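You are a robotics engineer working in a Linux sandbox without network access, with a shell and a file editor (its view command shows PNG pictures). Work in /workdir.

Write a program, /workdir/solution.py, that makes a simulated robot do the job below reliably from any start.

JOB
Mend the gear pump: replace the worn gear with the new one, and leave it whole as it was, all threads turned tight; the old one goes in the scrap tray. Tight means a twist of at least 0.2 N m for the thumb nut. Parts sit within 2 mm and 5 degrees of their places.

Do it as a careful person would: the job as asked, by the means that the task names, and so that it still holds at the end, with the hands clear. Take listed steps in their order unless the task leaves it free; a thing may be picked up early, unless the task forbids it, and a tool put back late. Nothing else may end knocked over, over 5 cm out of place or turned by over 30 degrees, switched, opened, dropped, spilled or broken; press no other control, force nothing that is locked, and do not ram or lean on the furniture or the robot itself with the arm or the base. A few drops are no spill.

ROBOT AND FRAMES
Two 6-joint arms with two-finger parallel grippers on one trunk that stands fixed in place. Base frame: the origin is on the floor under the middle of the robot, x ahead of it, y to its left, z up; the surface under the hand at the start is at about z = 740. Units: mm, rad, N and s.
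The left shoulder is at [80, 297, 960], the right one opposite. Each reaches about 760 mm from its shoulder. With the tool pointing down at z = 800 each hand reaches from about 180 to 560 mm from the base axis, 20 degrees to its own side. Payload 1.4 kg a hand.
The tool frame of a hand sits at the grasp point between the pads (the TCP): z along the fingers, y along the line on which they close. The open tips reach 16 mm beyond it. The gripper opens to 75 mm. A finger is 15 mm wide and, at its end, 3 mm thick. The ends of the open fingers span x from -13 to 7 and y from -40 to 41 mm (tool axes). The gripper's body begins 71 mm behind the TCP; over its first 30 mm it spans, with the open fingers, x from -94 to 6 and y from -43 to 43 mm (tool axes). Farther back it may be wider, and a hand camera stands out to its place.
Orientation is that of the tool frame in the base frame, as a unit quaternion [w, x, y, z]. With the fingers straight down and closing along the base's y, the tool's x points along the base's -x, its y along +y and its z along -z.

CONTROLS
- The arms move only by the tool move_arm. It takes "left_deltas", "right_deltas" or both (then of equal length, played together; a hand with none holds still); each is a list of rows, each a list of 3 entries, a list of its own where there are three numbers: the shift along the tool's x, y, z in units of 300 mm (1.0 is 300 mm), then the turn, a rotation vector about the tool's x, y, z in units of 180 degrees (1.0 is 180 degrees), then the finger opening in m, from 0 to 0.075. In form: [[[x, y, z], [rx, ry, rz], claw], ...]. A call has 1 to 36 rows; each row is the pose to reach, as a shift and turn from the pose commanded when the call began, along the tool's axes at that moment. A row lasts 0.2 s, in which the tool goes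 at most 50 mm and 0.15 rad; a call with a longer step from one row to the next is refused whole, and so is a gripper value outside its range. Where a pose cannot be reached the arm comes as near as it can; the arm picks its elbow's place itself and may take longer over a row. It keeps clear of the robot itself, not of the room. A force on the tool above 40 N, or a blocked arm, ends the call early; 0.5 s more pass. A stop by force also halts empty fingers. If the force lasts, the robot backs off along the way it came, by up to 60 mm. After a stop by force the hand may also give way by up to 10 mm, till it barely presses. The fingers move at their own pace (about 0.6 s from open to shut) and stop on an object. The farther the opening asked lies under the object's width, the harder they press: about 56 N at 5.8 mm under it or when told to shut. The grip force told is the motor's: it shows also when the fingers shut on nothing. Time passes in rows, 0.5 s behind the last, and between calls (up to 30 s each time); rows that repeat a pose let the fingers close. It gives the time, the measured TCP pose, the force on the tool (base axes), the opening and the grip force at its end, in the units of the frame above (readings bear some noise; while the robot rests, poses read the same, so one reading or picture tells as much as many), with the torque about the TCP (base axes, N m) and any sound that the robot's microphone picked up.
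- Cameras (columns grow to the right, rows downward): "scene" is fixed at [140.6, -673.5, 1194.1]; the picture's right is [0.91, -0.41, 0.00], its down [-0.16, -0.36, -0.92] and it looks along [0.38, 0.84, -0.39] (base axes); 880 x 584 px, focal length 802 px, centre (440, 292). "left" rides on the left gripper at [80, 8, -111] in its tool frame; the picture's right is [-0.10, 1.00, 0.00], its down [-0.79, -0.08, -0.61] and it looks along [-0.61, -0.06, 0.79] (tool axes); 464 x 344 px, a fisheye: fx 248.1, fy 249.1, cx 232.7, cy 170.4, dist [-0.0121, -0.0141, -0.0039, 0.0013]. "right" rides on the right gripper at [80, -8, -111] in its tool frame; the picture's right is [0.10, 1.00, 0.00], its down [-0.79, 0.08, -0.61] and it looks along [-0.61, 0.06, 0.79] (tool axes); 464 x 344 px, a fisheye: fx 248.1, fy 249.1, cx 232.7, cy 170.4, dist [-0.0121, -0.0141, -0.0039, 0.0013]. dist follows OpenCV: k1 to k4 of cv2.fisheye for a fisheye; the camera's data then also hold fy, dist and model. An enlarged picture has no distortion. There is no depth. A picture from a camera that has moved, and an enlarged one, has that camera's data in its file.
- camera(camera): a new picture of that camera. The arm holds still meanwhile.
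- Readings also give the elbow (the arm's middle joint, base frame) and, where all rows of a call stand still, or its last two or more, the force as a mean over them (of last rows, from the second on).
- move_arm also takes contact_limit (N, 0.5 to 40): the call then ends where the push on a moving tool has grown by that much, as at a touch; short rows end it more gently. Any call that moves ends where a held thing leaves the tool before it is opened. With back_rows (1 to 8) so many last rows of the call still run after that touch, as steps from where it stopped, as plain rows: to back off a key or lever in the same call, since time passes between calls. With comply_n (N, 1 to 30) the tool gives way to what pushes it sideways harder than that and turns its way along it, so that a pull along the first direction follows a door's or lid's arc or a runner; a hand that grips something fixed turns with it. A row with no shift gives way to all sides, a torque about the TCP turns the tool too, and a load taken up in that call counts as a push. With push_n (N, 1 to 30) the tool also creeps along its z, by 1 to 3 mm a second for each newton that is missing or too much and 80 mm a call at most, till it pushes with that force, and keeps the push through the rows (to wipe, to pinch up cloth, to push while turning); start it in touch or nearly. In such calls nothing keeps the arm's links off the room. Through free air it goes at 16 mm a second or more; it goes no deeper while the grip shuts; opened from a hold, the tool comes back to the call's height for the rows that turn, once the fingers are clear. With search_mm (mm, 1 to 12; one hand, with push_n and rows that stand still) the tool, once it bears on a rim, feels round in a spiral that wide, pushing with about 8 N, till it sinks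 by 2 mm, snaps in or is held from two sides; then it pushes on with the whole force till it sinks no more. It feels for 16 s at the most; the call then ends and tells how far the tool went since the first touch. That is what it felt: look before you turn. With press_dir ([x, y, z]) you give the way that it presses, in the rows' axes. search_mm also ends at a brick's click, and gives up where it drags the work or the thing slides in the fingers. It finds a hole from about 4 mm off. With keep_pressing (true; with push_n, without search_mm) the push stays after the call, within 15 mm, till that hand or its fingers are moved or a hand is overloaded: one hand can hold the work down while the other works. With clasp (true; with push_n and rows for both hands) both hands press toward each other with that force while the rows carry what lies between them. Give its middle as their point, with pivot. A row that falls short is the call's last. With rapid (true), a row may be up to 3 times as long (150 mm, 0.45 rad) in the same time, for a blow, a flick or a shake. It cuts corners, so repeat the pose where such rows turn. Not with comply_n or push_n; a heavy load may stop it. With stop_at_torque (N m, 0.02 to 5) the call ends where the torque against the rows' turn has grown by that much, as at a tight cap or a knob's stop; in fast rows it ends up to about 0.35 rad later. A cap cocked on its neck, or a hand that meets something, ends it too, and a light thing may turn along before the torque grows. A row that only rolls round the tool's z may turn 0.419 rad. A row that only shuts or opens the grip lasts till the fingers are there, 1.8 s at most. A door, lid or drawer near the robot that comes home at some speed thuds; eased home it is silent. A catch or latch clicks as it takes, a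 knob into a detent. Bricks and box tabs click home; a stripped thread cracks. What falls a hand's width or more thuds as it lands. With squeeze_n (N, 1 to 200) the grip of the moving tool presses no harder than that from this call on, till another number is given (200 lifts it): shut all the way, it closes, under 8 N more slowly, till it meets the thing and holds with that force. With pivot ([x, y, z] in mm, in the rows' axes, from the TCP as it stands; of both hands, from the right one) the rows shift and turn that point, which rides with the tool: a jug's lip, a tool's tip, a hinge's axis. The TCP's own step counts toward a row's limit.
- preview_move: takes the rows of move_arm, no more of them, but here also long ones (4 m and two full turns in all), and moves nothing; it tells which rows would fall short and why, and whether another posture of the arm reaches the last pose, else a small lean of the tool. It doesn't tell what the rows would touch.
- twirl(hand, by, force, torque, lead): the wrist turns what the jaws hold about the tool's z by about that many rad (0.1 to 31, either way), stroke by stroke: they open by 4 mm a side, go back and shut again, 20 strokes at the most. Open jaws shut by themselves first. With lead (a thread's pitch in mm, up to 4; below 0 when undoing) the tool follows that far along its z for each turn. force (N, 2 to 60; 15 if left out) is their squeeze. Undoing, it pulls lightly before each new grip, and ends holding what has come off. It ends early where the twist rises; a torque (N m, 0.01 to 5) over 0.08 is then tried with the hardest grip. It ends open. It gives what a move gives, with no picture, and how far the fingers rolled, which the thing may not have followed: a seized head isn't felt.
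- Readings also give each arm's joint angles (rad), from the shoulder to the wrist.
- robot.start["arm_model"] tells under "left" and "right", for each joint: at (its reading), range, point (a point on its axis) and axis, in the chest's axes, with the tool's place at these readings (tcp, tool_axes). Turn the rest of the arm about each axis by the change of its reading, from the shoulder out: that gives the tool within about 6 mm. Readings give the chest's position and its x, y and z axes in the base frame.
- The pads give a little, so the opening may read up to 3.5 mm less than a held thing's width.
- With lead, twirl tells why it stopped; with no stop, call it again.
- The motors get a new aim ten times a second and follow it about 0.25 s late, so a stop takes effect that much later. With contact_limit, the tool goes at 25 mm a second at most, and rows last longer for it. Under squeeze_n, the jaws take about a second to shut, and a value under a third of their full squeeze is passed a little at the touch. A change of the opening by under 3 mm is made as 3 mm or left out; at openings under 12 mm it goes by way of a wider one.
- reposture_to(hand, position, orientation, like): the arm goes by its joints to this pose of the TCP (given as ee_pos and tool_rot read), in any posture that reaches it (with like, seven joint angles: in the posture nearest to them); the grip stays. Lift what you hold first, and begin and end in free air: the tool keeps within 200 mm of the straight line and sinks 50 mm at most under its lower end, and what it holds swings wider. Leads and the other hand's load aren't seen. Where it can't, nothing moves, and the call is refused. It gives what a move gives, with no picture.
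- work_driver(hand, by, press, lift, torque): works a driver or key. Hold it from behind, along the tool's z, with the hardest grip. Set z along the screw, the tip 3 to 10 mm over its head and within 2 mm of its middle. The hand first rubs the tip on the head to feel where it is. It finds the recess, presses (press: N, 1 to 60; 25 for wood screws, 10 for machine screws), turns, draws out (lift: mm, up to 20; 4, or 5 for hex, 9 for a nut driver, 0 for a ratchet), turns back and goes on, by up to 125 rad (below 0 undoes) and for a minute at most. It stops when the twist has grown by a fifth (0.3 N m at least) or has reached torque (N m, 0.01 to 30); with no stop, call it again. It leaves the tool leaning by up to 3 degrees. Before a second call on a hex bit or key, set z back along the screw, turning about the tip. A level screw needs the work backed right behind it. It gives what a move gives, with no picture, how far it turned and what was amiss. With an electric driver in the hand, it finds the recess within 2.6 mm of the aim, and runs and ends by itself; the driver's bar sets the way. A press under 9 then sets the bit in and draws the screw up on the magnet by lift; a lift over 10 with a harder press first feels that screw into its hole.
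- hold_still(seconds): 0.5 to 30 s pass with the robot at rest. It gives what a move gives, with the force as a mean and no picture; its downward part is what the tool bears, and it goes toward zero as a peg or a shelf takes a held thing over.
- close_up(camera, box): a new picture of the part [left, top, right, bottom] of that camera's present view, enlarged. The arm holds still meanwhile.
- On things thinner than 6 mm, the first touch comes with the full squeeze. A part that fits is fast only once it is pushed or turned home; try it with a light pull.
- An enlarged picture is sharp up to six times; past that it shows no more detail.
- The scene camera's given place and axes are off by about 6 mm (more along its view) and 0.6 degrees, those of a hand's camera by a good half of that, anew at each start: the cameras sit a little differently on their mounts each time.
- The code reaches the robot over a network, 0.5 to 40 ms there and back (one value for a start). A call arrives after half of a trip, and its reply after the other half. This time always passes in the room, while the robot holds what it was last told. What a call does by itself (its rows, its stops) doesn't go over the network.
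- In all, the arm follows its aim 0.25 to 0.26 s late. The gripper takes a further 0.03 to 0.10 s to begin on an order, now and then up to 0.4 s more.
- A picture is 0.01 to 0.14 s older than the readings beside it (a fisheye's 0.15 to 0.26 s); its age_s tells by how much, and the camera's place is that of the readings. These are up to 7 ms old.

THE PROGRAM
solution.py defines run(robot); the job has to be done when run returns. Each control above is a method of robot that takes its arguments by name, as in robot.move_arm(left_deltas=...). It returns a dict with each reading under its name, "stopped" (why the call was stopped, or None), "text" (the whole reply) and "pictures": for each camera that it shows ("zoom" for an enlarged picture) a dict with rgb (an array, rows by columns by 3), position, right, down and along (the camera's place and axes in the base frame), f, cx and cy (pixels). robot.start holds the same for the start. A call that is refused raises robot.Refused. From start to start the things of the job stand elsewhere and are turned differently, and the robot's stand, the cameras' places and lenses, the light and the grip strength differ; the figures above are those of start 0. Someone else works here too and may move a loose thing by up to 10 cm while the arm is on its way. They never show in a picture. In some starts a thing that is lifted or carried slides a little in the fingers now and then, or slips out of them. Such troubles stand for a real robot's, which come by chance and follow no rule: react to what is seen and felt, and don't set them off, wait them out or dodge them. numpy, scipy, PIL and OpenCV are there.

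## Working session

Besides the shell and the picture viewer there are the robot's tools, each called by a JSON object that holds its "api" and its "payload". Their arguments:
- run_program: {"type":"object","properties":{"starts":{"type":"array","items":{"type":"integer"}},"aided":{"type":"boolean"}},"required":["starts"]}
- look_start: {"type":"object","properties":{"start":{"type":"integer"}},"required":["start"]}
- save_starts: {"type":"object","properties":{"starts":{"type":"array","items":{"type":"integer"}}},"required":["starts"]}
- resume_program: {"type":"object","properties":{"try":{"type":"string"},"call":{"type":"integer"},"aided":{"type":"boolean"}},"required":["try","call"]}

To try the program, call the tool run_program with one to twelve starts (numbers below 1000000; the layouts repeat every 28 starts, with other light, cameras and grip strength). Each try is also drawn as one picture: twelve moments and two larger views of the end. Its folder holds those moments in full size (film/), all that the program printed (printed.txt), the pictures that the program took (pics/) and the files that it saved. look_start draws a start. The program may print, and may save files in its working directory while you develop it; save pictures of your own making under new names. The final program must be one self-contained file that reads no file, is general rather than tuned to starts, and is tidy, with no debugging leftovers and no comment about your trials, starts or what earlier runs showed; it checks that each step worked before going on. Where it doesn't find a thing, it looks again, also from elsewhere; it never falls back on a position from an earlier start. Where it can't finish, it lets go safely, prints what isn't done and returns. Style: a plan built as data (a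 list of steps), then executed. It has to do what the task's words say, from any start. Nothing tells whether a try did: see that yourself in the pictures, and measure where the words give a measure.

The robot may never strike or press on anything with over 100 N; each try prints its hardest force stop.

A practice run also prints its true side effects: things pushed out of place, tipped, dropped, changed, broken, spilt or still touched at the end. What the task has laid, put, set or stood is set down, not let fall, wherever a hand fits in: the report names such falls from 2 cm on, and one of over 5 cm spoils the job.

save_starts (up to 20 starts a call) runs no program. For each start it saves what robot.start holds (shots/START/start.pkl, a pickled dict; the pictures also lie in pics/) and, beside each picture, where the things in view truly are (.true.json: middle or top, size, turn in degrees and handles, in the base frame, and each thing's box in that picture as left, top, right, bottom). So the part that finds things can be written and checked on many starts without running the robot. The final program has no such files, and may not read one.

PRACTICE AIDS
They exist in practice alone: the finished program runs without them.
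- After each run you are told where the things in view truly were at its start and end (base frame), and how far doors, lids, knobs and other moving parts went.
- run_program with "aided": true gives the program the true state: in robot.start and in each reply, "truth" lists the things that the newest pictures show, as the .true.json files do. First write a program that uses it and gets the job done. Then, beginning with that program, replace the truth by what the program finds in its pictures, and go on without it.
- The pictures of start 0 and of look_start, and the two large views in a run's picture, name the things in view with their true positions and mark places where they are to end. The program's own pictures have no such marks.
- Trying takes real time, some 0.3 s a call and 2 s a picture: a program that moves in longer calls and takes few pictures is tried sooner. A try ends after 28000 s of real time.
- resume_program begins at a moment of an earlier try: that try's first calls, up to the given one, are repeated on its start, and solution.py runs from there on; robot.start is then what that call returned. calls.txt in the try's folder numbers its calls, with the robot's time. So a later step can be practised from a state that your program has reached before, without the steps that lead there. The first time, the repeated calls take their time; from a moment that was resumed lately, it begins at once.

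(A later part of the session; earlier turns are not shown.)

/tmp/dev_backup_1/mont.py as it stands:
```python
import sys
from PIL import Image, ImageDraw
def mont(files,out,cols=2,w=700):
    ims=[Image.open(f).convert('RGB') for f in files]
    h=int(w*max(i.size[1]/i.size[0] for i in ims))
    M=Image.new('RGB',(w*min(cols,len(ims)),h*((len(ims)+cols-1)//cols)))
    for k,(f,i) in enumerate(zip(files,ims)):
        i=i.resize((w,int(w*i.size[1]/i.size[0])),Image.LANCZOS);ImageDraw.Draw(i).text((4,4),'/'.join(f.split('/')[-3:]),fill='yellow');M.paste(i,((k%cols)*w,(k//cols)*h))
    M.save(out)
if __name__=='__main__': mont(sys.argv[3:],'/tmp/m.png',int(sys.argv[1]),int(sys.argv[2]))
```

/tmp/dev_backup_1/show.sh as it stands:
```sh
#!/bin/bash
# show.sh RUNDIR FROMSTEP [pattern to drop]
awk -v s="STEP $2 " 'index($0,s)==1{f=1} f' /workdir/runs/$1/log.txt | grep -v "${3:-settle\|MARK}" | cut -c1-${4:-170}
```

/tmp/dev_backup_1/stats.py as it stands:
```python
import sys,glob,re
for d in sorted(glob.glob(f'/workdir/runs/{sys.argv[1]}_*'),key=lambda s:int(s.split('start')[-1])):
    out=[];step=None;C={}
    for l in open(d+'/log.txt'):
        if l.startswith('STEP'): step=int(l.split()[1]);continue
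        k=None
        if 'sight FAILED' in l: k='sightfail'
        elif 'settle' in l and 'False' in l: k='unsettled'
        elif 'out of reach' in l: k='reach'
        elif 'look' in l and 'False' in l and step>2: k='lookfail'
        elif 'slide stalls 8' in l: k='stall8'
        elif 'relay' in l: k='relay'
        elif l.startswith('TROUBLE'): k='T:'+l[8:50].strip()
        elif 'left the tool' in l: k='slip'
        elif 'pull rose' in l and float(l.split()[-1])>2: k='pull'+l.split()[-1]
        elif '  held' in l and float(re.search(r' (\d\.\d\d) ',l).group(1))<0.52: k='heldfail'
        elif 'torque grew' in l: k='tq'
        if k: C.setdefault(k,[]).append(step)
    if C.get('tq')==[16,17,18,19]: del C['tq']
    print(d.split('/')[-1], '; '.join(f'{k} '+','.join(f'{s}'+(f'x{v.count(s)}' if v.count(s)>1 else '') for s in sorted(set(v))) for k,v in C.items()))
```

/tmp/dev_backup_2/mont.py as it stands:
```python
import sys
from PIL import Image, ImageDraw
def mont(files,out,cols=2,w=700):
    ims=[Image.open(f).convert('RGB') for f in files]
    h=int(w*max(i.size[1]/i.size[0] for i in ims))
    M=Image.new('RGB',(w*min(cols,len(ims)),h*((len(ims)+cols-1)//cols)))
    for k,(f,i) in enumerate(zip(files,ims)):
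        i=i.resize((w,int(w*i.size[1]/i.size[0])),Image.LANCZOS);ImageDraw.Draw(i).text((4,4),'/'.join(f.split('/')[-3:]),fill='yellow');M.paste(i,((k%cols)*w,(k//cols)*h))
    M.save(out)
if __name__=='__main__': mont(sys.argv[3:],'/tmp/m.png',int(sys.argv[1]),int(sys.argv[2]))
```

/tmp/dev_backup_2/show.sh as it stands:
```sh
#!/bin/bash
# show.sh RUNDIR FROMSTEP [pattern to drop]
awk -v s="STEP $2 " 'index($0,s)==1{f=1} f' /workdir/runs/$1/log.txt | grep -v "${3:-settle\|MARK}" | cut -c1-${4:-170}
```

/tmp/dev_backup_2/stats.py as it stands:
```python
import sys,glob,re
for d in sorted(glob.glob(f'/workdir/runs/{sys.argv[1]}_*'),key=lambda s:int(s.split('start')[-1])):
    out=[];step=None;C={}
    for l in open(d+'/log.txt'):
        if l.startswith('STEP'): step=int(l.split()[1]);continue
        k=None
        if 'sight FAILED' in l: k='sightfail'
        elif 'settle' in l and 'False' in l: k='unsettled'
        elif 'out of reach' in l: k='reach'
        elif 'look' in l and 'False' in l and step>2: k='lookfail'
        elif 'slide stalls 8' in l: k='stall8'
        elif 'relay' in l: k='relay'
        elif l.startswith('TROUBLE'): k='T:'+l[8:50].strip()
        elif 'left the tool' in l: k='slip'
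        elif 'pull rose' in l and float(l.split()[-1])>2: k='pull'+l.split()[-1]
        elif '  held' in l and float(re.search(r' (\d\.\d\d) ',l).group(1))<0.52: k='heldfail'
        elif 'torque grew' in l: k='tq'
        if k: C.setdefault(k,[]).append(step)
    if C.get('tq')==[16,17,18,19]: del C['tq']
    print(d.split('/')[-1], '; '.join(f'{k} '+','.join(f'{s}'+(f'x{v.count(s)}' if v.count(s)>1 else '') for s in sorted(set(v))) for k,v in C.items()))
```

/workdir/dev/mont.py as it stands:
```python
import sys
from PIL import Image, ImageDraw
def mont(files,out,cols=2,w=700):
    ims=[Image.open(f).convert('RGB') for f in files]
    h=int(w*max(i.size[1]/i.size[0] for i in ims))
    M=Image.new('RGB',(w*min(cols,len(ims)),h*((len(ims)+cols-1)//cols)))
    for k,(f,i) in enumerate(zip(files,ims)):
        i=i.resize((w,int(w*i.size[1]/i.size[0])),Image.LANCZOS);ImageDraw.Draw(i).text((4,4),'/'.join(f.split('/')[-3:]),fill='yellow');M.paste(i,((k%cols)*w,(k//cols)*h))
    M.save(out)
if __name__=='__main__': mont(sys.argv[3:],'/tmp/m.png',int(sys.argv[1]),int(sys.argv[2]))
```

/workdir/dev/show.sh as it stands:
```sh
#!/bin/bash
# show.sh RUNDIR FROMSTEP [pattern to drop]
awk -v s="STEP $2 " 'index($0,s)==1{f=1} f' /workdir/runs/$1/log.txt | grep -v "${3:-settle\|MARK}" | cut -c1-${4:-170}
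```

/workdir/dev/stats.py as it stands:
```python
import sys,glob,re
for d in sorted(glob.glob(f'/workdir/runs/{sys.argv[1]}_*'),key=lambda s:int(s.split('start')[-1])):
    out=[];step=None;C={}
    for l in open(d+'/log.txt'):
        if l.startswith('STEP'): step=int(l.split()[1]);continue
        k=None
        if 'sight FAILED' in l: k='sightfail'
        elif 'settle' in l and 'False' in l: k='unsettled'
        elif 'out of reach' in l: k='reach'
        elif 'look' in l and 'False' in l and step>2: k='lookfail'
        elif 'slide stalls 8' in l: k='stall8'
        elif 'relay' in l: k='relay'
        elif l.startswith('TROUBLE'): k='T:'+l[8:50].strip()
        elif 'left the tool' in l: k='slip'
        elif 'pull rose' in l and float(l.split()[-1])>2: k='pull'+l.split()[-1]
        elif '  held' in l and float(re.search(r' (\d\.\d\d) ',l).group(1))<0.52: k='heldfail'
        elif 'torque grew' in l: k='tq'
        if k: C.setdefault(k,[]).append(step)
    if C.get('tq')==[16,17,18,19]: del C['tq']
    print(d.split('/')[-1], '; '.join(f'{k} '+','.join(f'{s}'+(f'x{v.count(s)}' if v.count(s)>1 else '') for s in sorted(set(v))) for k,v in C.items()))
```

{"api": "run_program", "payload": {"starts": [108,109,110,111,112,113,114,115,116,117]}}

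```text
start 108: the program ran to its end; ended at 2413 s after 1278 calls; force stops 0; side effects: none; picture: runs/032_start108/film.png
truly, at the start (base frame, mm): new gear middle [337.0, 111.0, 765.0], turned -163.0 degrees; beige wear plate middle [488.0, 180.0, 786.0], turned -90.0 degrees; pump cover middle [488.0, 180.0, 801.0], turned -90.0 degrees; thumb nut middle [461.0, 226.0, 810.0], turned -90.0 degrees; thumb nut middle [515.0, 226.0, 810.0], turned -90.0 degrees; thumb nut middle [461.0, 134.0, 810.0], turned -90.0 degrees; thumb nut middle [515.0, 134.0, 810.0], turned -90.0 degrees; scrap top [588.0, -200.0, 744.0], turned -90.0 degrees; gear holder middle [350.0, -11.0, 749.0], turned -90.0 degrees; leaflet middle [700.0, 115.0, 873.0], turned -107.0 degrees; scrap tray middle [588.0, -200.0, 754.0], turned -90.0 degrees
truly, at the end (base frame, mm): new gear middle [488.0, 162.0, 778.0], turned -106.0 degrees; beige wear plate middle [488.0, 180.0, 786.0], turned -90.0 degrees; pump cover middle [489.0, 180.0, 801.0], turned -90.0 degrees; thumb nut middle [461.0, 226.0, 810.0], turned -127.0 degrees; thumb nut middle [515.0, 226.0, 810.0], turned 161.0 degrees; thumb nut middle [461.0, 134.0, 810.0], turned -117.0 degrees; thumb nut middle [515.0, 134.0, 810.0], turned -100.0 degrees; worn gear middle [588.0, -202.0, 772.0], turned -118.0 degrees; scrap top [588.0, -200.0, 744.0], turned -90.0 degrees; green lead middle [408.0, -538.0, 743.0]; green plug middle [527.0, -512.0, 747.0], turned -90.0 degrees; green plug middle [527.0, -564.0, 747.0], turned -90.0 degrees; yellow plug middle [524.0, -616.0, 747.0], turned -90.0 degrees; scrap tray middle [588.0, -200.0, 754.0], turned -90.0 degrees; gear holder middle [350.0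, -11.0, 749.0], turned -90.0 degrees
While trying to take off thumb nut 1: the thumb nut slipped out of the fingers.
While trying to take off thumb nut 1: the thumb nut was not seen where it had been.
While trying to take off thumb nut 3: the thumb nut slipped out of the fingers.
While trying to take off thumb nut 3: the thumb nut was not seen where it had been.
While trying to take off the wear plate: the wear plate slipped out of the fingers.

start 109: the program ran to its end; ended at 1382 s after 796 calls; force stops 0; side effects: none; picture: runs/032_start109/film.png
truly, at the start (base frame, mm): new gear middle [597.0, -161.0, 768.0], turned -21.0 degrees; beige wear plate middle [488.0, 130.0, 786.0], turned -90.0 degrees; pump cover middle [488.0, 130.0, 801.0], turned -90.0 degrees; thumb nut middle [461.0, 176.0, 810.0], turned -90.0 degrees; thumb nut middle [515.0, 176.0, 810.0], turned -90.0 degrees; thumb nut middle [461.0, 84.0, 810.0], turned -90.0 degrees; thumb nut middle [515.0, 84.0, 810.0], turned -90.0 degrees; scrap top [576.0, -47.0, 744.0], turned -88.0 degrees; gear holder middle [468.0, -90.0, 749.0], turned -90.0 degrees; scrap tray middle [576.0, -47.0, 754.0], turned -88.0 degrees
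truly, at the end (base frame, mm): beige wear plate middle [488.0, 130.0, 786.0], turned -90.0 degrees; pump cover middle [488.0, 130.0, 801.0], turned -90.0 degrees; thumb nut middle [460.0, 333.0, 752.0], turned -148.0 degrees; thumb nut middle [416.0, 280.0, 752.0], turned -42.0 degrees; thumb nut middle [501.0, 44.0, 753.0], turned -90.0 degrees; thumb nut middle [359.0, 13.0, 751.0], turned 80.0 degrees; worn gear middle [573.0, -46.0, 772.0], turned -16.0 degrees; scrap top [576.0, -47.0, 744.0], turned -88.0 degrees; gear holder middle [468.0, -90.0, 749.0], turned -90.0 degrees; scrap tray middle [576.0, -47.0, 754.0], turned -88.0 degrees; green lead middle [408.0, -588.0, 743.0]; leaflet middle [747.0, -15.0, 873.0], turned -89.0 degrees; green plug middle [527.0, -562.0, 747.0], turned -90.0 degrees; green plug middle [527.0, -614.0, 747.0], turned -90.0 degrees
While trying to take off thumb nut 1: the thumb nut slipped out of the fingers.
While trying to take off thumb nut 2: the thumb nut slipped out of the fingers.
While trying to take out the worn gear: the worn gear slipped out of the fingers.
While trying to screw on thumb nut 1: the thumb nut has moved.
While trying to screw on thumb nut 1: the thumb nut has moved.
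While trying to screw on thumb nut 1: the thumb nut was not seen where it had been.
While trying to screw on thumb nut 1: neither arm can bring the thumb nut to its place.
While trying to screw on thumb nut 1: neither arm can bring the thumb nut to its place.
While trying to screw on thumb nut 1: neither arm can bring the thumb nut to its place.
FAILED at 16

start 110: the program ran to its end; ended at 2562 s after 1383 calls; force stops 1, the hardest at 40 N; side effects: none; picture: runs/032_start110/film.png
truly, at the start (base frame, mm): new gear middle [449.0, 104.0, 768.0], turned 80.0 degrees; beige wear plate middle [538.0, 230.0, 786.0], turned -90.0 degrees; pump cover middle [538.0, 230.0, 801.0], turned -90.0 degrees; thumb nut middle [511.0, 276.0, 810.0], turned -90.0 degrees; thumb nut middle [565.0, 276.0, 810.0], turned -90.0 degrees; thumb nut middle [511.0, 184.0, 810.0], turned -90.0 degrees; thumb nut middle [565.0, 184.0, 810.0], turned -90.0 degrees; scrap top [638.0, -150.0, 744.0], turned -90.0 degrees; gear holder middle [518.0, 10.0, 749.0], turned -90.0 degrees
truly, at the end (base frame, mm): steel gear middle [538.0, 248.0, 778.0], turned -89.0 degrees; new gear middle [538.0, 212.0, 778.0], turned 105.0 degrees; beige wear plate middle [538.0, 230.0, 786.0], turned -90.0 degrees; pump cover middle [538.0, 230.0, 801.0], turned -90.0 degrees; thumb nut middle [511.0, 276.0, 810.0], turned 94.0 degrees; thumb nut middle [565.0, 276.0, 810.0], turned 63.0 degrees; thumb nut middle [511.0, 184.0, 810.0], turned -114.0 degrees; thumb nut middle [565.0, 184.0, 810.0], turned 25.0 degrees; worn gear middle [638.0, -152.0, 772.0], turned -120.0 degrees; scrap top [638.0, -150.0, 744.0], turned -90.0 degrees; green lead middle [459.0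, -488.0, 743.0]; green plug middle [577.0, -462.0, 747.0], turned -90.0 degrees; green plug middle [577.0, -514.0, 747.0], turned -90.0 degrees; yellow plug middle [574.0, -566.0, 747.0], turned -90.0 degrees
While trying to take off thumb nut 2: the left arm stopped in row 2 (left hand): the force on the tool passed its limit at 40 N (the readings are from after the stop); the commanded pose is now the measured one.
While trying to take off thumb nut 4: the thumb nut slipped out of the fingers.
While trying to take out the worn gear: the worn gear slipped out of the fingers.
While trying to take out the worn gear: the worn gear was not found.

start 111: the program ran to its end; ended at 2037 s after 1032 calls; force stops 0; side effects: none; picture: runs/032_start111/film.png
truly, at the start (base frame, mm): new gear middle [342.0, 123.0, 768.0], turned -56.0 degrees; beige wear plate middle [438.0, 230.0, 786.0], turned -90.0 degrees; pump cover middle [438.0, 230.0, 801.0], turned -90.0 degrees; thumb nut middle [411.0, 276.0, 810.0], turned -90.0 degrees; thumb nut middle [465.0, 276.0, 810.0], turned -90.0 degrees; thumb nut middle [411.0, 184.0, 810.0], turned -90.0 degrees; thumb nut middle [465.0, 184.0, 810.0], turned -90.0 degrees; scrap top [538.0, -150.0, 744.0], turned -90.0 degrees; gear holder middle [418.0, 10.0, 749.0], turned -90.0 degrees; scrap tray middle [538.0, -150.0, 754.0], turned -90.0 degrees; leaflet middle [682.0, 179.0, 873.0], turned -79.0 degrees
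truly, at the end (base frame, mm): steel gear middle [438.0, 248.0, 778.0], turned -90.0 degrees; new gear middle [438.0, 212.0, 778.0], turned -46.0 degrees; beige wear plate middle [438.0, 230.0, 786.0], turned -90.0 degrees; pump cover middle [438.0, 230.0, 801.0], turned -90.0 degrees; thumb nut middle [411.0, 276.0, 810.0], turned -106.0 degrees; thumb nut middle [465.0, 276.0, 810.0], turned -33.0 degrees; thumb nut middle [411.0, 184.0, 810.0], turned -39.0 degrees; thumb nut middle [465.0, 184.0, 810.0], turned -30.0 degrees; worn gear middle [538.0, -152.0, 772.0], turned -136.0 degrees; scrap top [538.0, -150.0, 744.0], turned -90.0 degrees; green lead middle [359.0, -488.0, 743.0]; green plug middle [477.0, -462.0, 747.0], turned -90.0 degrees; green plug middle [477.0, -514.0, 747.0], turned -90.0 degrees; yellow plug middle [474.0, -566.0, 747.0], turned -90.0 degrees; scrap tray middle [538.0, -150.0, 754.0], turned -90.0 degrees
While trying to put the wear plate back: the wear plate slipped out of the fingers.
While trying to put the cover back: the cover slipped out of the fingers.

start 112: the program ran to its end; ended at 2225 s after 1199 calls; force stops 0; side effects: none; picture: runs/032_start112/film.png
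truly, at the start (base frame, mm): new gear middle [500.0, 56.0, 768.0], turned -120.0 degrees; beige wear plate middle [438.0, 230.0, 786.0], turned -90.0 degrees; pump cover middle [438.0, 230.0, 801.0], turned -90.0 degrees; thumb nut middle [411.0, 276.0, 810.0], turned -90.0 degrees; thumb nut middle [465.0, 276.0, 810.0], turned -90.0 degrees; thumb nut middle [411.0, 184.0, 810.0], turned -90.0 degrees; thumb nut middle [465.0, 184.0, 810.0], turned -90.0 degrees; scrap top [538.0, -150.0, 744.0], turned -90.0 degrees; gear holder middle [418.0, 10.0, 749.0], turned -90.0 degrees; scrap tray middle [538.0, -150.0, 754.0], turned -90.0 degrees; leaflet middle [685.0, 147.0, 873.0], turned -90.0 degrees
truly, at the end (base frame, mm): steel gear middle [438.0, 248.0, 778.0], turned -99.0 degrees; new gear middle [538.0, -151.0, 772.0], turned -140.0 degrees; beige wear plate middle [304.0, 85.0, 744.0], turned -45.0 degrees; pump cover middle [315.0, 554.0, 751.0], turned 45.0 degrees; thumb nut middle [413.0, 424.0, 752.0], turned -146.0 degrees; thumb nut middle [369.0, 378.0, 752.0], turned -146.0 degrees; thumb nut middle [369.0, 470.0, 752.0], turned -24.0 degrees; thumb nut middle [566.0, 340.0, 751.0], turned -136.0 degrees; worn gear middle [440.0, 217.0, 787.0], turned -46.0 degrees; scrap top [538.0, -150.0, 744.0], turned -90.0 degrees; green lead middle [359.0, -488.0, 743.0]; green plug middle [477.0, -462.0, 747.0], turned -90.0 degrees; green plug middle [477.0, -514.0, 747.0], turned -90.0 degrees; yellow plug middle [474.0, -566.0, 747.0], turned -90.0 degrees; leaflet middle [685.0, 147.0, 873.0], turned -90.0 degrees; scrap tray middle [538.0, -150.0, 754.0], turned -90.0 degrees
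While trying to take off thumb nut 3: the thumb nut slipped out of the fingers.
While trying to take off thumb nut 4: the thumb nut slipped out of the fingers.
While trying to take out the worn gear: the worn gear slipped out of the fingers.
While trying to take out the worn gear: the worn gear did not come up.
While trying to take out the worn gear: the worn gear did not come up.
While trying to put the worn gear in the scrap tray: the worn gear was not seen where it had been.
While trying to fit the new gear: the new gear was not seen where it had been.
While trying to fit the new gear: the new gear did not come up.
While trying to fit the new gear: the new gear did not come up.
While trying to fit the new gear: the new gear was not seen where it had been.
While trying to fit the new gear: the new gear was not found.
While trying to fit the new gear: the new gear was not found.
FAILED at 13

start 113: the program ran to its end; ended at 2429 s after 1399 calls; force stops 0; side effects: none; picture: runs/032_start113/film.png
truly, at the start (base frame, mm): new gear middle [437.0, 202.0, 768.0], turned -20.0 degrees; beige wear plate middle [538.0, 230.0, 786.0], turned -90.0 degrees; pump cover middle [538.0, 230.0, 801.0], turned -90.0 degrees; thumb nut middle [511.0, 276.0, 810.0], turned -90.0 degrees; thumb nut middle [565.0, 276.0, 810.0], turned -90.0 degrees; thumb nut middle [511.0, 184.0, 810.0], turned -90.0 degrees; thumb nut middle [565.0, 184.0, 810.0], turned -90.0 degrees; scrap top [638.0, -150.0, 744.0], turned -90.0 degrees; gear holder middle [518.0, 10.0, 749.0], turned -90.0 degrees
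truly, at the end (base frame, mm): beige wear plate middle [538.0, 230.0, 786.0], turned -90.0 degrees; pump cover middle [538.0, 230.0, 801.0], turned -89.0 degrees; thumb nut middle [511.0, 276.0, 810.0], turned 177.0 degrees; thumb nut middle [565.0, 276.0, 810.0], turned 73.0 degrees; thumb nut middle [511.0, 184.0, 810.0], turned 132.0 degrees; thumb nut middle [565.0, 184.0, 810.0], turned -47.0 degrees; worn gear middle [637.0, -153.0, 772.0], turned -59.0 degrees; scrap top [638.0, -150.0, 744.0], turned -90.0 degrees; green lead middle [459.0, -488.0, 743.0]; green plug middle [577.0, -462.0, 747.0], turned -90.0 degrees; green plug middle [577.0, -514.0, 747.0], turned -90.0 degrees; yellow plug middle [574.0, -566.0, 747.0], turned -90.0 degrees
While trying to take off thumb nut 1: the thumb nut slipped out of the fingers.
While trying to take off thumb nut 2: the thumb nut slipped out of the fingers.
While trying to take off thumb nut 3: the thumb nut slipped out of the fingers.
While trying to take out the worn gear: the worn gear slipped out of the fingers.
While trying to screw on thumb nut 1: the thumb nut slipped out of the fingers.

start 114: the program ran to its end; ended at 2218 s after 1148 calls; force stops 0; side effects: none; picture: runs/032_start114/film.png
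truly, at the start (base frame, mm): new gear middle [591.0, 17.0, 768.0], turned 73.0 degrees; beige wear plate middle [538.0, 180.0, 786.0], turned -90.0 degrees; pump cover middle [538.0, 180.0, 801.0], turned -90.0 degrees; thumb nut middle [511.0, 226.0, 810.0], turned -90.0 degrees; thumb nut middle [565.0, 226.0, 810.0], turned -90.0 degrees; thumb nut middle [511.0, 134.0, 810.0], turned -90.0 degrees; thumb nut middle [565.0, 134.0, 810.0], turned -90.0 degrees; scrap top [638.0, -200.0, 744.0], turned -90.0 degrees; gear holder middle [518.0, -40.0, 749.0], turned -90.0 degrees
truly, at the end (base frame, mm): steel gear middle [538.0, 198.0, 778.0], turned -87.0 degrees; new gear middle [535.0, 158.0, 787.0], turned 81.0 degrees; beige wear plate middle [410.0, 27.0, 744.0], turned -45.0 degrees; pump cover middle [419.0, 525.0, 751.0], turned 30.0 degrees; thumb nut middle [391.0, 356.0, 752.0], turned -144.0 degrees; thumb nut middle [521.0, 336.0, 752.0], turned -41.0 degrees; thumb nut middle [456.0, 321.0, 752.0], turned -144.0 degrees; thumb nut middle [418.0, 261.0, 752.0], turned -75.0 degrees; worn gear middle [636.0, -204.0, 772.0], turned -122.0 degrees; scrap top [638.0, -200.0, 744.0], turned -90.0 degrees; green lead middle [459.0, -538.0, 743.0]; green plug middle [577.0, -512.0, 747.0], turned -90.0 degrees; green plug middle [577.0, -564.0, 747.0], turned -90.0 degrees; yellow plug middle [574.0, -616.0, 747.0], turned -90.0 degrees; scrap tray middle [638.0, -200.0, 754.0], turned -90.0 degrees; gear holder middle [518.0, -40.0, 749.0], turned -90.0 degrees
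While trying to fit the new gear: the new gear slipped out of the fingers.
While trying to fit the new gear: the new gear was not found.
While trying to fit the new gear: the new gear was not found.
While trying to fit the new gear: the new gear did not come up.
While trying to fit the new gear: the new gear was not found.
While trying to fit the new gear: the new gear was not found.
FAILED at 13

start 115: the program ran to its end; ended at 1940 s after 993 calls; force stops 0; side effects: none; picture: runs/032_start115/film.png
truly, at the start (base frame, mm): new gear middle [341.0, 135.0, 768.0], turned -134.0 degrees; beige wear plate middle [488.0, 230.0, 786.0], turned -90.0 degrees; pump cover middle [488.0, 230.0, 801.0], turned -90.0 degrees; thumb nut middle [461.0, 276.0, 810.0], turned -90.0 degrees; thumb nut middle [515.0, 276.0, 810.0], turned -90.0 degrees; thumb nut middle [461.0, 184.0, 810.0], turned -90.0 degrees; thumb nut middle [515.0, 184.0, 810.0], turned -90.0 degrees; scrap top [570.0, 57.0, 744.0], turned 98.0 degrees; gear holder middle [468.0, 10.0, 749.0], turned -90.0 degrees; scrap tray middle [570.0, 57.0, 754.0], turned 98.0 degrees
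truly, at the end (base frame, mm): beige wear plate middle [488.0, 230.0, 786.0], turned -90.0 degrees; pump cover middle [488.0, 230.0, 801.0], turned -90.0 degrees; thumb nut middle [461.0, 276.0, 810.0], turned -107.0 degrees; thumb nut middle [515.0, 276.0, 810.0], turned -101.0 degrees; thumb nut middle [461.0, 184.0, 810.0], turned -76.0 degrees; thumb nut middle [515.0, 184.0, 810.0], turned -83.0 degrees; worn gear middle [573.0, 58.0, 772.0], turned -133.0 degrees; scrap top [570.0, 57.0, 744.0], turned 98.0 degrees; green lead middle [409.0, -488.0, 743.0]; green plug middle [527.0, -462.0, 747.0], turned -90.0 degrees; green plug middle [527.0, -514.0, 747.0], turned -90.0 degrees; yellow plug middle [524.0, -566.0, 747.0], turned -90.0 degrees
While trying to put the worn gear in the scrap tray: the worn gear slipped out of the fingers.
While trying to screw on thumb nut 1: the thumb nut was not seen where it had been.

start 116: the program ran to its end; ended at 1750 s after 1026 calls; force stops 0; side effects: none; picture: runs/032_start116/film.png
truly, at the start (base frame, mm): new gear middle [446.0, -186.0, 768.0], turned -23.0 degrees; beige wear plate middle [538.0, 130.0, 786.0], turned -90.0 degrees; pump cover middle [538.0, 130.0, 801.0], turned -90.0 degrees; thumb nut middle [511.0, 176.0, 810.0], turned -90.0 degrees; thumb nut middle [565.0, 176.0, 810.0], turned -90.0 degrees; thumb nut middle [511.0, 84.0, 810.0], turned -90.0 degrees; thumb nut middle [565.0, 84.0, 810.0], turned -90.0 degrees; scrap top [638.0, -250.0, 744.0], turned -90.0 degrees; gear holder middle [518.0, -90.0, 749.0], turned -90.0 degrees; scrap tray middle [638.0, -250.0, 754.0], turned -90.0 degrees; leaflet middle [734.0, 156.0, 873.0], turned -95.0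 degrees
truly, at the end (base frame, mm): steel gear middle [538.0, 148.0, 778.0], turned -94.0 degrees; new gear middle [448.0, 402.0, 768.0], turned 37.0 degrees; beige wear plate middle [547.0, 347.0, 744.0], turned 0.0 degrees; pump cover middle [414.0, 535.0, 751.0], turned 34.0 degrees; thumb nut middle [407.0, 330.0, 752.0], turned -129.0 degrees; thumb nut middle [418.0, 241.0, 752.0], turned -69.0 degrees; thumb nut middle [462.0, 275.0, 752.0], turned -62.0 degrees; thumb nut middle [417.0, 216.0, 752.0], turned -65.0 degrees; worn gear middle [541.0, 111.0, 792.0], turned -88.0 degrees; scrap top [638.0, -250.0, 744.0], turned -90.0 degrees; scrap tray middle [638.0, -250.0, 754.0], turned -90.0 degrees; gear holder middle [518.0, -90.0, 749.0], turned -90.0 degrees; green plug middle [577.0, -562.0, 747.0], turned -90.0 degrees; green lead middle [459.0, -588.0, 743.0]; green plug middle [577.0, -614.0, 747.0], turned -90.0 degrees; leaflet middle [734.0, 156.0, 873.0], turned -95.0 degrees
While trying to stand the new gear up within reach: the new gear did not come up.
While trying to take off thumb nut 1: the fingers missed the thumb nut.
While trying to take off thumb nut 3: the thumb nut slipped out of the fingers.
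While trying to take off the cover: the cover slipped out of the fingers.
While trying to take off the wear plate: the wear plate slipped out of the fingers.
While trying to take out the worn gear: the worn gear slipped out of the fingers.
While trying to put the worn gear in the scrap tray: the worn gear was not seen where it had been.
While trying to put the worn gear in the scrap tray: the worn gear was not seen where it had been.
While trying to put the worn gear in the scrap tray: the worn gear was not seen where it had been.
While trying to put the worn gear in the scrap tray: the worn gear was not seen where it had been.
While trying to put the worn gear in the scrap tray: the worn gear was not seen where it had been.
While trying to put the worn gear in the scrap tray: the worn gear was not seen where it had been.
FAILED at 12

start 117: the program ran to its end; ended at 1308 s after 804 calls; force stops 0; side effects: none; picture: runs/032_start117/film.png
truly, at the start (base frame, mm): new gear middle [453.0, -130.0, 768.0], turned 123.0 degrees; beige wear plate middle [538.0, 130.0, 786.0], turned -90.0 degrees; pump cover middle [538.0, 130.0, 801.0], turned -90.0 degrees; thumb nut middle [511.0, 176.0, 810.0], turned -90.0 degrees; thumb nut middle [565.0, 176.0, 810.0], turned -90.0 degrees; thumb nut middle [511.0, 84.0, 810.0], turned -90.0 degrees; thumb nut middle [565.0, 84.0, 810.0], turned -90.0 degrees; scrap top [617.0, -112.0, 744.0], turned -101.0 degrees; gear holder middle [518.0, -90.0, 749.0], turned -90.0 degrees; scrap tray middle [617.0, -112.0, 754.0], turned -101.0 degrees
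truly, at the end (base frame, mm): steel gear middle [538.0, 148.0, 778.0], turned -91.0 degrees; new gear middle [538.0, 112.0, 778.0], turned 135.0 degrees; beige wear plate middle [538.0, 130.0, 786.0], turned -90.0 degrees; pump cover middle [544.0, 245.0, 751.0], turned -88.0 degrees; thumb nut middle [422.0, 331.0, 752.0], turned -150.0 degrees; thumb nut middle [519.0, 373.0, 752.0], turned 50.0 degrees; thumb nut middle [469.0, 279.0, 752.0], turned 18.0 degrees; thumb nut middle [414.0, 188.0, 752.0], turned 5.0 degrees; worn gear middle [617.0, -113.0, 772.0], turned -120.0 degrees; scrap top [617.0, -112.0, 744.0], turned -101.0 degrees; gear holder middle [518.0, -90.0, 749.0], turned -90.0 degrees; green lead middle [458.0, -588.0, 743.0]; scrap tray middle [617.0, -112.0, 754.0], turned -101.0 degrees; leaflet middle [802.0, -21.0, 873.0], turned -91.0 degrees; green plug middle [577.0, -562.0, 747.0], turned -90.0 degrees; green plug middle [577.0, -614.0, 747.0], turned -90.0 degrees
While trying to take off thumb nut 2: the thumb nut slipped out of the fingers.
While trying to take off thumb nut 3: the thumb nut slipped out of the fingers.
While trying to take off the cover: the cover slipped out of the fingers.
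While trying to put the cover back: the fingers missed the cover.
While trying to put the cover back: the fingers missed the cover.
While trying to put the cover back: the fingers missed the cover.
While trying to put the cover back: the fingers missed the cover.
While trying to put the cover back: the fingers missed the cover.
While trying to put the cover back: the fingers missed the cover.
FAILED at 15
```

```bash
cd /workdir/dev; python stats.py 032 | cut -c1-420; grep -c "RESYNC REFUSED" ../runs/032_*/log.txt | tr '\n' ' '; echo; echo ---110; ./show.sh 032_start110 5 "MARK" 200 | head -14; echo ---116; ./show.sh 032_start116 3 "MARK" 200 | head -48
```

```text
032_start108 relay 3,4,6x2,8,9x2,11,16x2,17x2; T:the thumb nut slipped out of the fingers 4,6; lookfail 4,6,17; T:the thumb nut was not seen where it had be 4,6; unsettled 6,8,9,15; heldfail 7,13; slip 9; T:the wear plate slipped out of the fingers 9; stall8 19
032_start109 relay 3,8,9,11,12x2,16x2; T:the thumb nut slipped out of the fingers 4,5; T:the worn gear slipped out of the fingers 11; unsettled 12x2,13,14,15; lookfail 16x5; T:the thumb nut has moved 16x2; T:the thumb nut was not seen where it had be 16; T:neither arm can bring the thumb nut to its 16x3
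032_start110 sightfail 1; T:the left arm stopped in row 2 (left hand): 5; T:the thumb nut slipped out of the fingers 7; relay 7,8,9,11x2,12,19; unsettled 11x2,15,17x2,18; T:the worn gear slipped out of the fingers 11; reach 11; lookfail 11x71; T:the worn gear was not found 11; pull3.3 18
032_start111 unsettled 4,15,16,17,18; relay 8,9,11; T:the wear plate slipped out of the fingers 14; T:the cover slipped out of the fingers 15; lookfail 15x9
032_start112 T:the thumb nut slipped out of the fingers 6,7; relay 6,8,9,11x3,12,13x3; T:the worn gear slipped out of the fingers 11; unsettled 11x2,13x2; T:the worn gear did not come up 11x2; lookfail 11x39,12x2,13x158; T:the worn gear was not seen where it had be 12; T:the new gear was not seen where it had bee 13x2; T:the new gear did not come up 13x2; reach 13x2; T:the new gear was not found 13x2
032_start113 slip 4,5; T:the thumb nut slipped out of the fingers 4,5,6,16; lookfail 4x12,6x6,17; relay 4,8,9,11,12,16x3,17x2,18x2; heldfail 4; unsettled 6,13,14,17,18x2; T:the worn gear slipped out of the fingers 11
032_start114 relay 3,8,9,11,13; unsettled 9,11; T:the new gear slipped out of the fingers 13; lookfail 13x216; T:the new gear was not found 13x4; T:the new gear did not come up 13
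032_start115 relay 8,9,11; unsettled 11,13; slip 12; T:the worn gear slipped out of the fingers 12; lookfail 16x2; T:the thumb nut was not seen where it had be 16
032_start116 relay 3x2,8x2,9x2,11,12x6; T:the new gear did not come up 3; unsettled 4; T:the fingers missed the thumb nut 4; T:the thumb nut slipped out of the fingers 6; T:the cover slipped out of the fingers 8; sightfail 8x6; T:the wear plate slipped out of the fingers 9; T:the worn gear slipped out of the fingers 11; lookfail 11x11,12x53; T:the worn gear was not seen where it had be 12x6
032_start117 relay 3,6,8,9,11,15x6; T:the thumb nut slipped out of the fingers 5,6; lookfail 5x2,8; unsettled 8,11,13,14; slip 8; T:the cover slipped out of the fingers 8; T:the fingers missed the cover 15x6
../runs/032_start108/log.txt:0 ../runs/032_start109/log.txt:0 ../runs/032_start110/log.txt:0 ../runs/032_start111/log.txt:0 ../runs/032_start112/log.txt:0 ../runs/032_start113/log.txt:0 ../runs/032_start114/log.txt:0 ../runs/032_start115/log.txt:0 ../runs/032_start116/log.txt:0 ../runs/032_start117/log.txt:0 
---110
STEP 5 take off thumb nut 2 call 100 t 224.0
sweep [  15.   -117.87   92.13]
  sight 0.52 1040 corr [-3.1  9.4 -5.5  0.4  0.9  1. ]
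   STOP left stops so far: 1, the hardest at 40 N | stopped in row 2 (left hand): the force on the tool passed its limit at 40 N (the readings are from after the stop); the commanded pose is now the m
TROUBLE the left arm stopped in row 2 (left hand): the force on the tool passed its limit at 40 N (the readings are from after the stop); the commanded pose is now the measured one
sweep [ 15.   -92.18  72.82]
  sight 0.52 950 corr [ 3.5 -0.4  0.4 -0.2 -0.8  0. ]
    settle 2 True [ 1.2  0.5 -0.4  0.  -0.2  0.2] trim [ 7.3 -2.4 -0.  -0.4 -2.  -0.2]
    settle 5 True [-0.5  0.2 -0.6  0.1  0.3 -0. ] trim [ 8.5 -2.1 -3.2 -0.1 -1.7 -0.3]
  closed on thumb nut w 24.8 F [-6.8  1.  -0.2] [-0.07 -0.45 -0.01]
  stroke z 58.5 rose 1.4 [-3.4 -2.   1.2 -0.5  0.8 -0.6] [ 1.  -0.3  0.7] [-0.08  0.21 -0.08]
    settle 0 True [ 0.2  2.1 -1.7 -0.3  0.1  0.1] trim [ 8.5 -2.1 -3.2 -0.1 -1.7 -0.3]
  closed on thumb nut w 24.3 F [ 3.7 -0.4  1.8] [0.07 0.2  0.  ]
  stroke z 58.9 rose 0.9 [-2.9 -0.5  1.4 -0.2  0.6 -0.8] [-4.5  3.   0.7] [-0.19 -0.25 -0.04]
---116
STEP 3 stand the new gear up within reach call 41 t 56.5
  direct new gear cost inf [0. 0.]
  relay new gear by left to [468. 408. 740.] 0 cost 2.84 [-44.98  40.  ] (46, 12, 11, False, 20) goal pitch 40.0
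    colour 0.79 taken False
  look new gear True 0.68 283/285 at [ 460.85 -194.19  746.67] tilt 2 yaw 8
    settle 0 True [-1.9 -2.1 -3.3  0.2 -0.  -0.4] trim [0. 0. 0. 0. 0. 0.]
    colour 0.78 taken False
  look new gear True 0.71 287/286 at [ 458.56 -194.81  747.3 ] tilt 2 yaw 8
    settle 0 True [-1.9 -0.4 -3.4  0.3 -0.  -0.1] trim [0. 0. 0. 0. 0. 0.]
    settle 3 True [ 0.4  1.   0.8 -0.   0.1 -0.1] trim [-1.4 -0.7 -4.   0.3 -0.  -0.2]
  closed on new gear w 11.0 F [-1.7  3.5 -0.6] [ 0.01  0.01 -0.01]
  lifted [-3.6  4.9  2.3  1.3  1.1 -0.1] [-0.8  0.5 -3. ]
TROUBLE the new gear did not come up
  direct new gear cost inf [0. 0.]
  relay new gear by left to [468. 408. 740.] 0 cost 2.91 [-44.98  40.  ] (46, 12, 11, False, 20) goal pitch 41.0
    colour 0.76 taken False
  look new gear True 0.69 286/283 at [ 451.6  -185.6   746.82] tilt 1 yaw 8
    settle 0 True [-0.1  1.3 -0.7 -0.1  0.2 -0. ] trim [-1.4 -0.7 -4.   0.3 -0.  -0.2]
    colour 0.81 taken False
  look new gear True 0.72 288/289 at [ 452.19 -185.12  746.72] tilt 1 yaw 8
    settle 0 True [ 1.2  0.2  3.8 -0.2  0.1 -0.1] trim [-1.4 -0.7 -4.   0.3 -0.  -0.2]
    settle 2 True [-0.3  0.4  0.4 -0.1  0.  -0.1] trim [-0.2 -0.3 -3.2  0.  -0.  -0.4]
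  closed on new gear w 11.0 F [-1.4 -0.9  0.7] [0.04 0.   0.01]
  lifted [-3.   3.9  5.3  1.1  0.8 -0.3] [-1.   1.  -2.3]
    settle 1 True [ 0.9 -1.5  2.3 -0.4 -0.5  0.1] trim [ 1.6 -2.5  3.4 -0.6 -0.5 -0.1]
  held new gear 0.70 237 moved [ 0.1  1.  -0.  -0.   1.4  1.3] tilt 2.0 w 11.0
    settle 1 True [ 0.6  1.5 -0.1  0.5 -0.2  0.1] trim [ 3.   0.   0.  -0.2 -0.8 -0. ]
  down [-2.1 -1.5 -2.8 -0.5  0.4  0. ] [-0.4 -0.9  3.6]
    colour 0.94 taken False
  look new gear True 0.72 263/264 at [463.47 405.24 739.38] tilt 1 yaw 68
  direct new gear cost 1.22 [15.01 25.  ]
STEP 4 take off thumb nut 1 call 86 t 111.8
sweep [ 25.  -99.9  50.1]
  sight 0.61 770 corr [-1.2  0.8 -2.2  0.6  0.1  0.1]
    settle 1 True [-1.  -1.1  0.3 -0.2  0.4 -0.2] trim [ 1.9 -2.1  0.6 -0.4 -0.6 -0.2]
    settle 5 False [ -4.1   0.3 -12.2   0.6   1.2  -0.1] trim [ -6.6  -0.2 -21.    0.7   2.1  -0.3]
  closed on thumb nut w 0.0 F [-1.3  1.2  9.1] [0.02 0.03 0.03]
TROUBLE the fingers missed the thumb nut
sweep [ 20.   -95.09  44.91]
  sight 0.58 861 corr [ 0.2 -0.4 -0.1 -0.  -0.2 -0. ]
    settle 3 True [ 0.3  0.4  1.4 -0.1 -0.1 -0. ] trim [ 0.4 -0.9  2.3  0.  -0.4  0. ]
    settle 1 True [-0.  -0.1 -0.4  0.   0.1 -0.1] trim [ 0.3  0.1 -1.1  0.3 -0.1  0.1]
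  closed on thumb nut w 24.7 F [-1.5  0.6  0.6] [-0.06 -0.18  0.  ]
  stroke z 58.4 rose -0.2 [ 0.2  0.4  0.1 -0.2  0.2  0.1] [ 0.9  0.2 -0.6] [-0.04  0.11 -0.03]
    settle 3 True [-0.   0.1  0.8 -0.2 -0.3  0.2] trim [ 0.9 -0.4  0.3 -0.2 -0.1 -0. ]
  closed on thumb nut w 24.7 F [ 2.1 -2.3  0.2] [ 0.04  0.17 -0.01]
  stroke z 58.8 rose 1.0 [ 0.9  1.4 -0.1 -0.4  0.4  0. ] [10.9 -6.6  0.3] [0.24 0.34 0.02]
    settle 1 True [ 0.1  0.1 -0.2  0.  -0.2  0.1] trim [-0.9  0.1 -2.2  0.1  0.6 -0.3]
```

```bash
cd /workdir/runs; ls 032_start110/o | grep jpg | awk -F_ '$1>=95 && $1<=112' | tr '\n' ' '; ls 032_start116/o | grep jpg | awk -F_ '$1>=86 && $1<=104' | tr '\n' ' '; echo; sed -n 96,110p 032_start110/calls.txt | cut -c1-120; /workdir/dev/show.sh 032_start110 1 MARK 160 | head -34
```

```text
0095_held.jpg 0104_sight.jpg 0110_sight.jpg 0086_newgear.jpg 0089_sight.jpg 0103_sight.jpg 
96 219.8 s move_arm
97 221.2 s move_arm
98 222.3 s move_arm
99 223.0 s move_arm
100 224.0 s move_arm
101 226.3 s move_arm
102 230.4 s move_arm
103 231.4 s hold_still
104 231.5 s close_up
105 233.3 s move_arm
106 234.8 s hold_still
107 236.3 s move_arm
108 238.1 s move_arm
109 239.1 s hold_still
110 239.1 s close_up
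STEP 1 find the pump call 6 t 8.6
  look gear holder False 0.41 256/296 at [509.28 -60.9  756.07] tilt 2 yaw 91
  look gear holder False 0.31 259/284 at [512.2   84.13 749.7 ] tilt 3 yaw 89
  look gear holder False 0.33 256/286 at [503.5  162.32 747.26] tilt 5 yaw 87
  look pump False 0.16 1188/1187 at [551.78 113.14 746.11] tilt 5 yaw 27
  look pump True 0.62 748/1192 at [540.92 185.27 738.88] tilt 5 yaw -4
  sight 0.62 749 corr [-1.6 11.4 -1.6  5.2  0.8 -3.3]
  sight FAILED 0.13 1187
  sight 0.59 1116 corr [-2.  -2.3  1.5 -0.9  0.7  7. ]
  sight 0.62 1174 corr [-1.2 -0.   1.  -0.1  0.1  0.2]
  sight 0.61 1072 corr [-0.2  0.2 -1.4 -0.5  0.2 -0.3]
  sight 0.55 1050 corr [-0.3 -1.9 -0.4  0.1  0.1 -0.2]
STEP 2 find the new gear, the tray and free places call 28 t 41.3
  look scrap tray False 0.47 359/359 at [ 622.19 -144.77  739.11] tilt 0 yaw 91
  look scrap tray True 0.49 359/359 at [ 620.37 -141.08  741.39] tilt 1 yaw 90
  look gear holder True 0.64 299/299 at [502.98  15.26 741.32] tilt 0 yaw 90
    colour 0.62 taken False
  look new gear True 0.63 293/294 at [436.12 106.23 740.27] tilt 1 yaw 20
STEP 3 stand the new gear up within reach call 45 t 62.4
  direct new gear cost 0.82 [-30.02  15.  ]
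STEP 4 take off thumb nut 1 call 45 t 62.4
sweep [  15.   -119.46  100.54]
  sight 0.54 927 corr [ 0.7  1.2  0.8  0.3 -0.2  0.5]
    settle 1 True [ 0.7 -1.  -0.4 -0.2 -0.1 -0.2] trim [ 0.  -0.8 -3.4 -0.2  0.1 -0.3]
    settle 0 True [ 0.3 -0.6 -0.1 -0.   0.2 -0.1] trim [ 0.  -0.8 -3.4 -0.2  0.1 -0.3]
  closed on thumb nut w 24.8 F [-1.   0.5  0.9] [ 0.07 -0.03 -0.01]
  stroke z 58.6 rose 1.1 [ 0.  -0.3  0.  -0.1 -0.2 -0.6] [-0.6 -0.4  1. ] [-0.04 -0.11 -0.06]
    settle 1 True [ 0.2  0.7  2.   0.4  0.1 -0. ] trim [-0.1  0.1 -1.6  0.   0.2 -0.3]
  closed on thumb nut w 24.4 F [-3.   0.2  0.8] [-0.16 -0.22  0.04]
  stroke z 59.2 rose 1.3 [-0.9 -0.  -1.5  0.   0.5 -0.7] [-5.1  0.9  0.3] [ 0.02 -0.37  0.  ]
    settle 0 True [-0.2  0.2  0.5  0.2  0.  -0.1] trim [-0.1  0.1 -1.6  0.   0.2 -0.3]
  closed on thumb nut w 24.4 F [-3.1  0.9  0.1] [-0.05 -0.17  0.02]
  stroke z 59.8 rose 1.0 [-0.9 -0.2 -0.2 -0.   0.2 -0.8] [-3.7  1.1  0.9] [-0.01  0.07 -0.03]
    settle 0 True [ 0.8  0.3 -0.1  0.3  0.1  0.1] trim [-0.1  0.1 -1.6  0.   0.2 -0.3]
```

```bash
cd /workdir/runs; python /workdir/dev/mont.py 4 450 032_start110/o/0104_sight.jpg 032_start110/o/0110_sight.jpg 032_start116/o/0089_sight.jpg 032_start116/o/0103_sight.jpg; /workdir/dev/show.sh 032_start110 4 "MARK\|closed\|stroke" 160 | sed -n 12,24p
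```

```text
    settle 0 True [-1.2  0.5 -0.4  0.1  0.1  0. ] trim [-0.1  0.1 -1.6  0.   0.2 -0.3]
    settle 0 True [-0.6 -0.1 -0.1  0.2 -0.2 -0.1] trim [-0.1  0.1 -1.6  0.   0.2 -0.3]
    settle 0 True [-1.   0.6 -0.7  0.3  0.1  0.1] trim [-0.1  0.1 -1.6  0.   0.2 -0.3]
    settle 0 True [ 1.2 -0.1  2.1 -0.1 -0.4  0.3] trim [-0.1  0.1 -1.6  0.   0.2 -0.3]
  held thumb nut 0.78 107 moved [ 0.4  0.1 -0.7 -0.  -1.9  0.4] tilt 1.9 w 24.6
    settle 0 True [ 0.6  0.1 -0.5 -0.1 -0.2  0.3] trim [-0.1  0.1 -1.6  0.   0.2 -0.3]
  down [ 0.6  0.4  0.7  0.2  0.2 -0.2] [-1.   1.   2.5]
STEP 5 take off thumb nut 2 call 100 t 224.0
sweep [  15.   -117.87   92.13]
  sight 0.52 1040 corr [-3.1  9.4 -5.5  0.4  0.9  1. ]
   STOP left stops so far: 1, the hardest at 40 N | stopped in row 2 (left hand): the force on the tool passed its limit at 40 N (the readings are from after th
TROUBLE the left arm stopped in row 2 (left hand): the force on the tool passed its limit at 40 N (the readings are from after the stop); the commanded pose is 
sweep [ 15.   -92.18  72.82]
```

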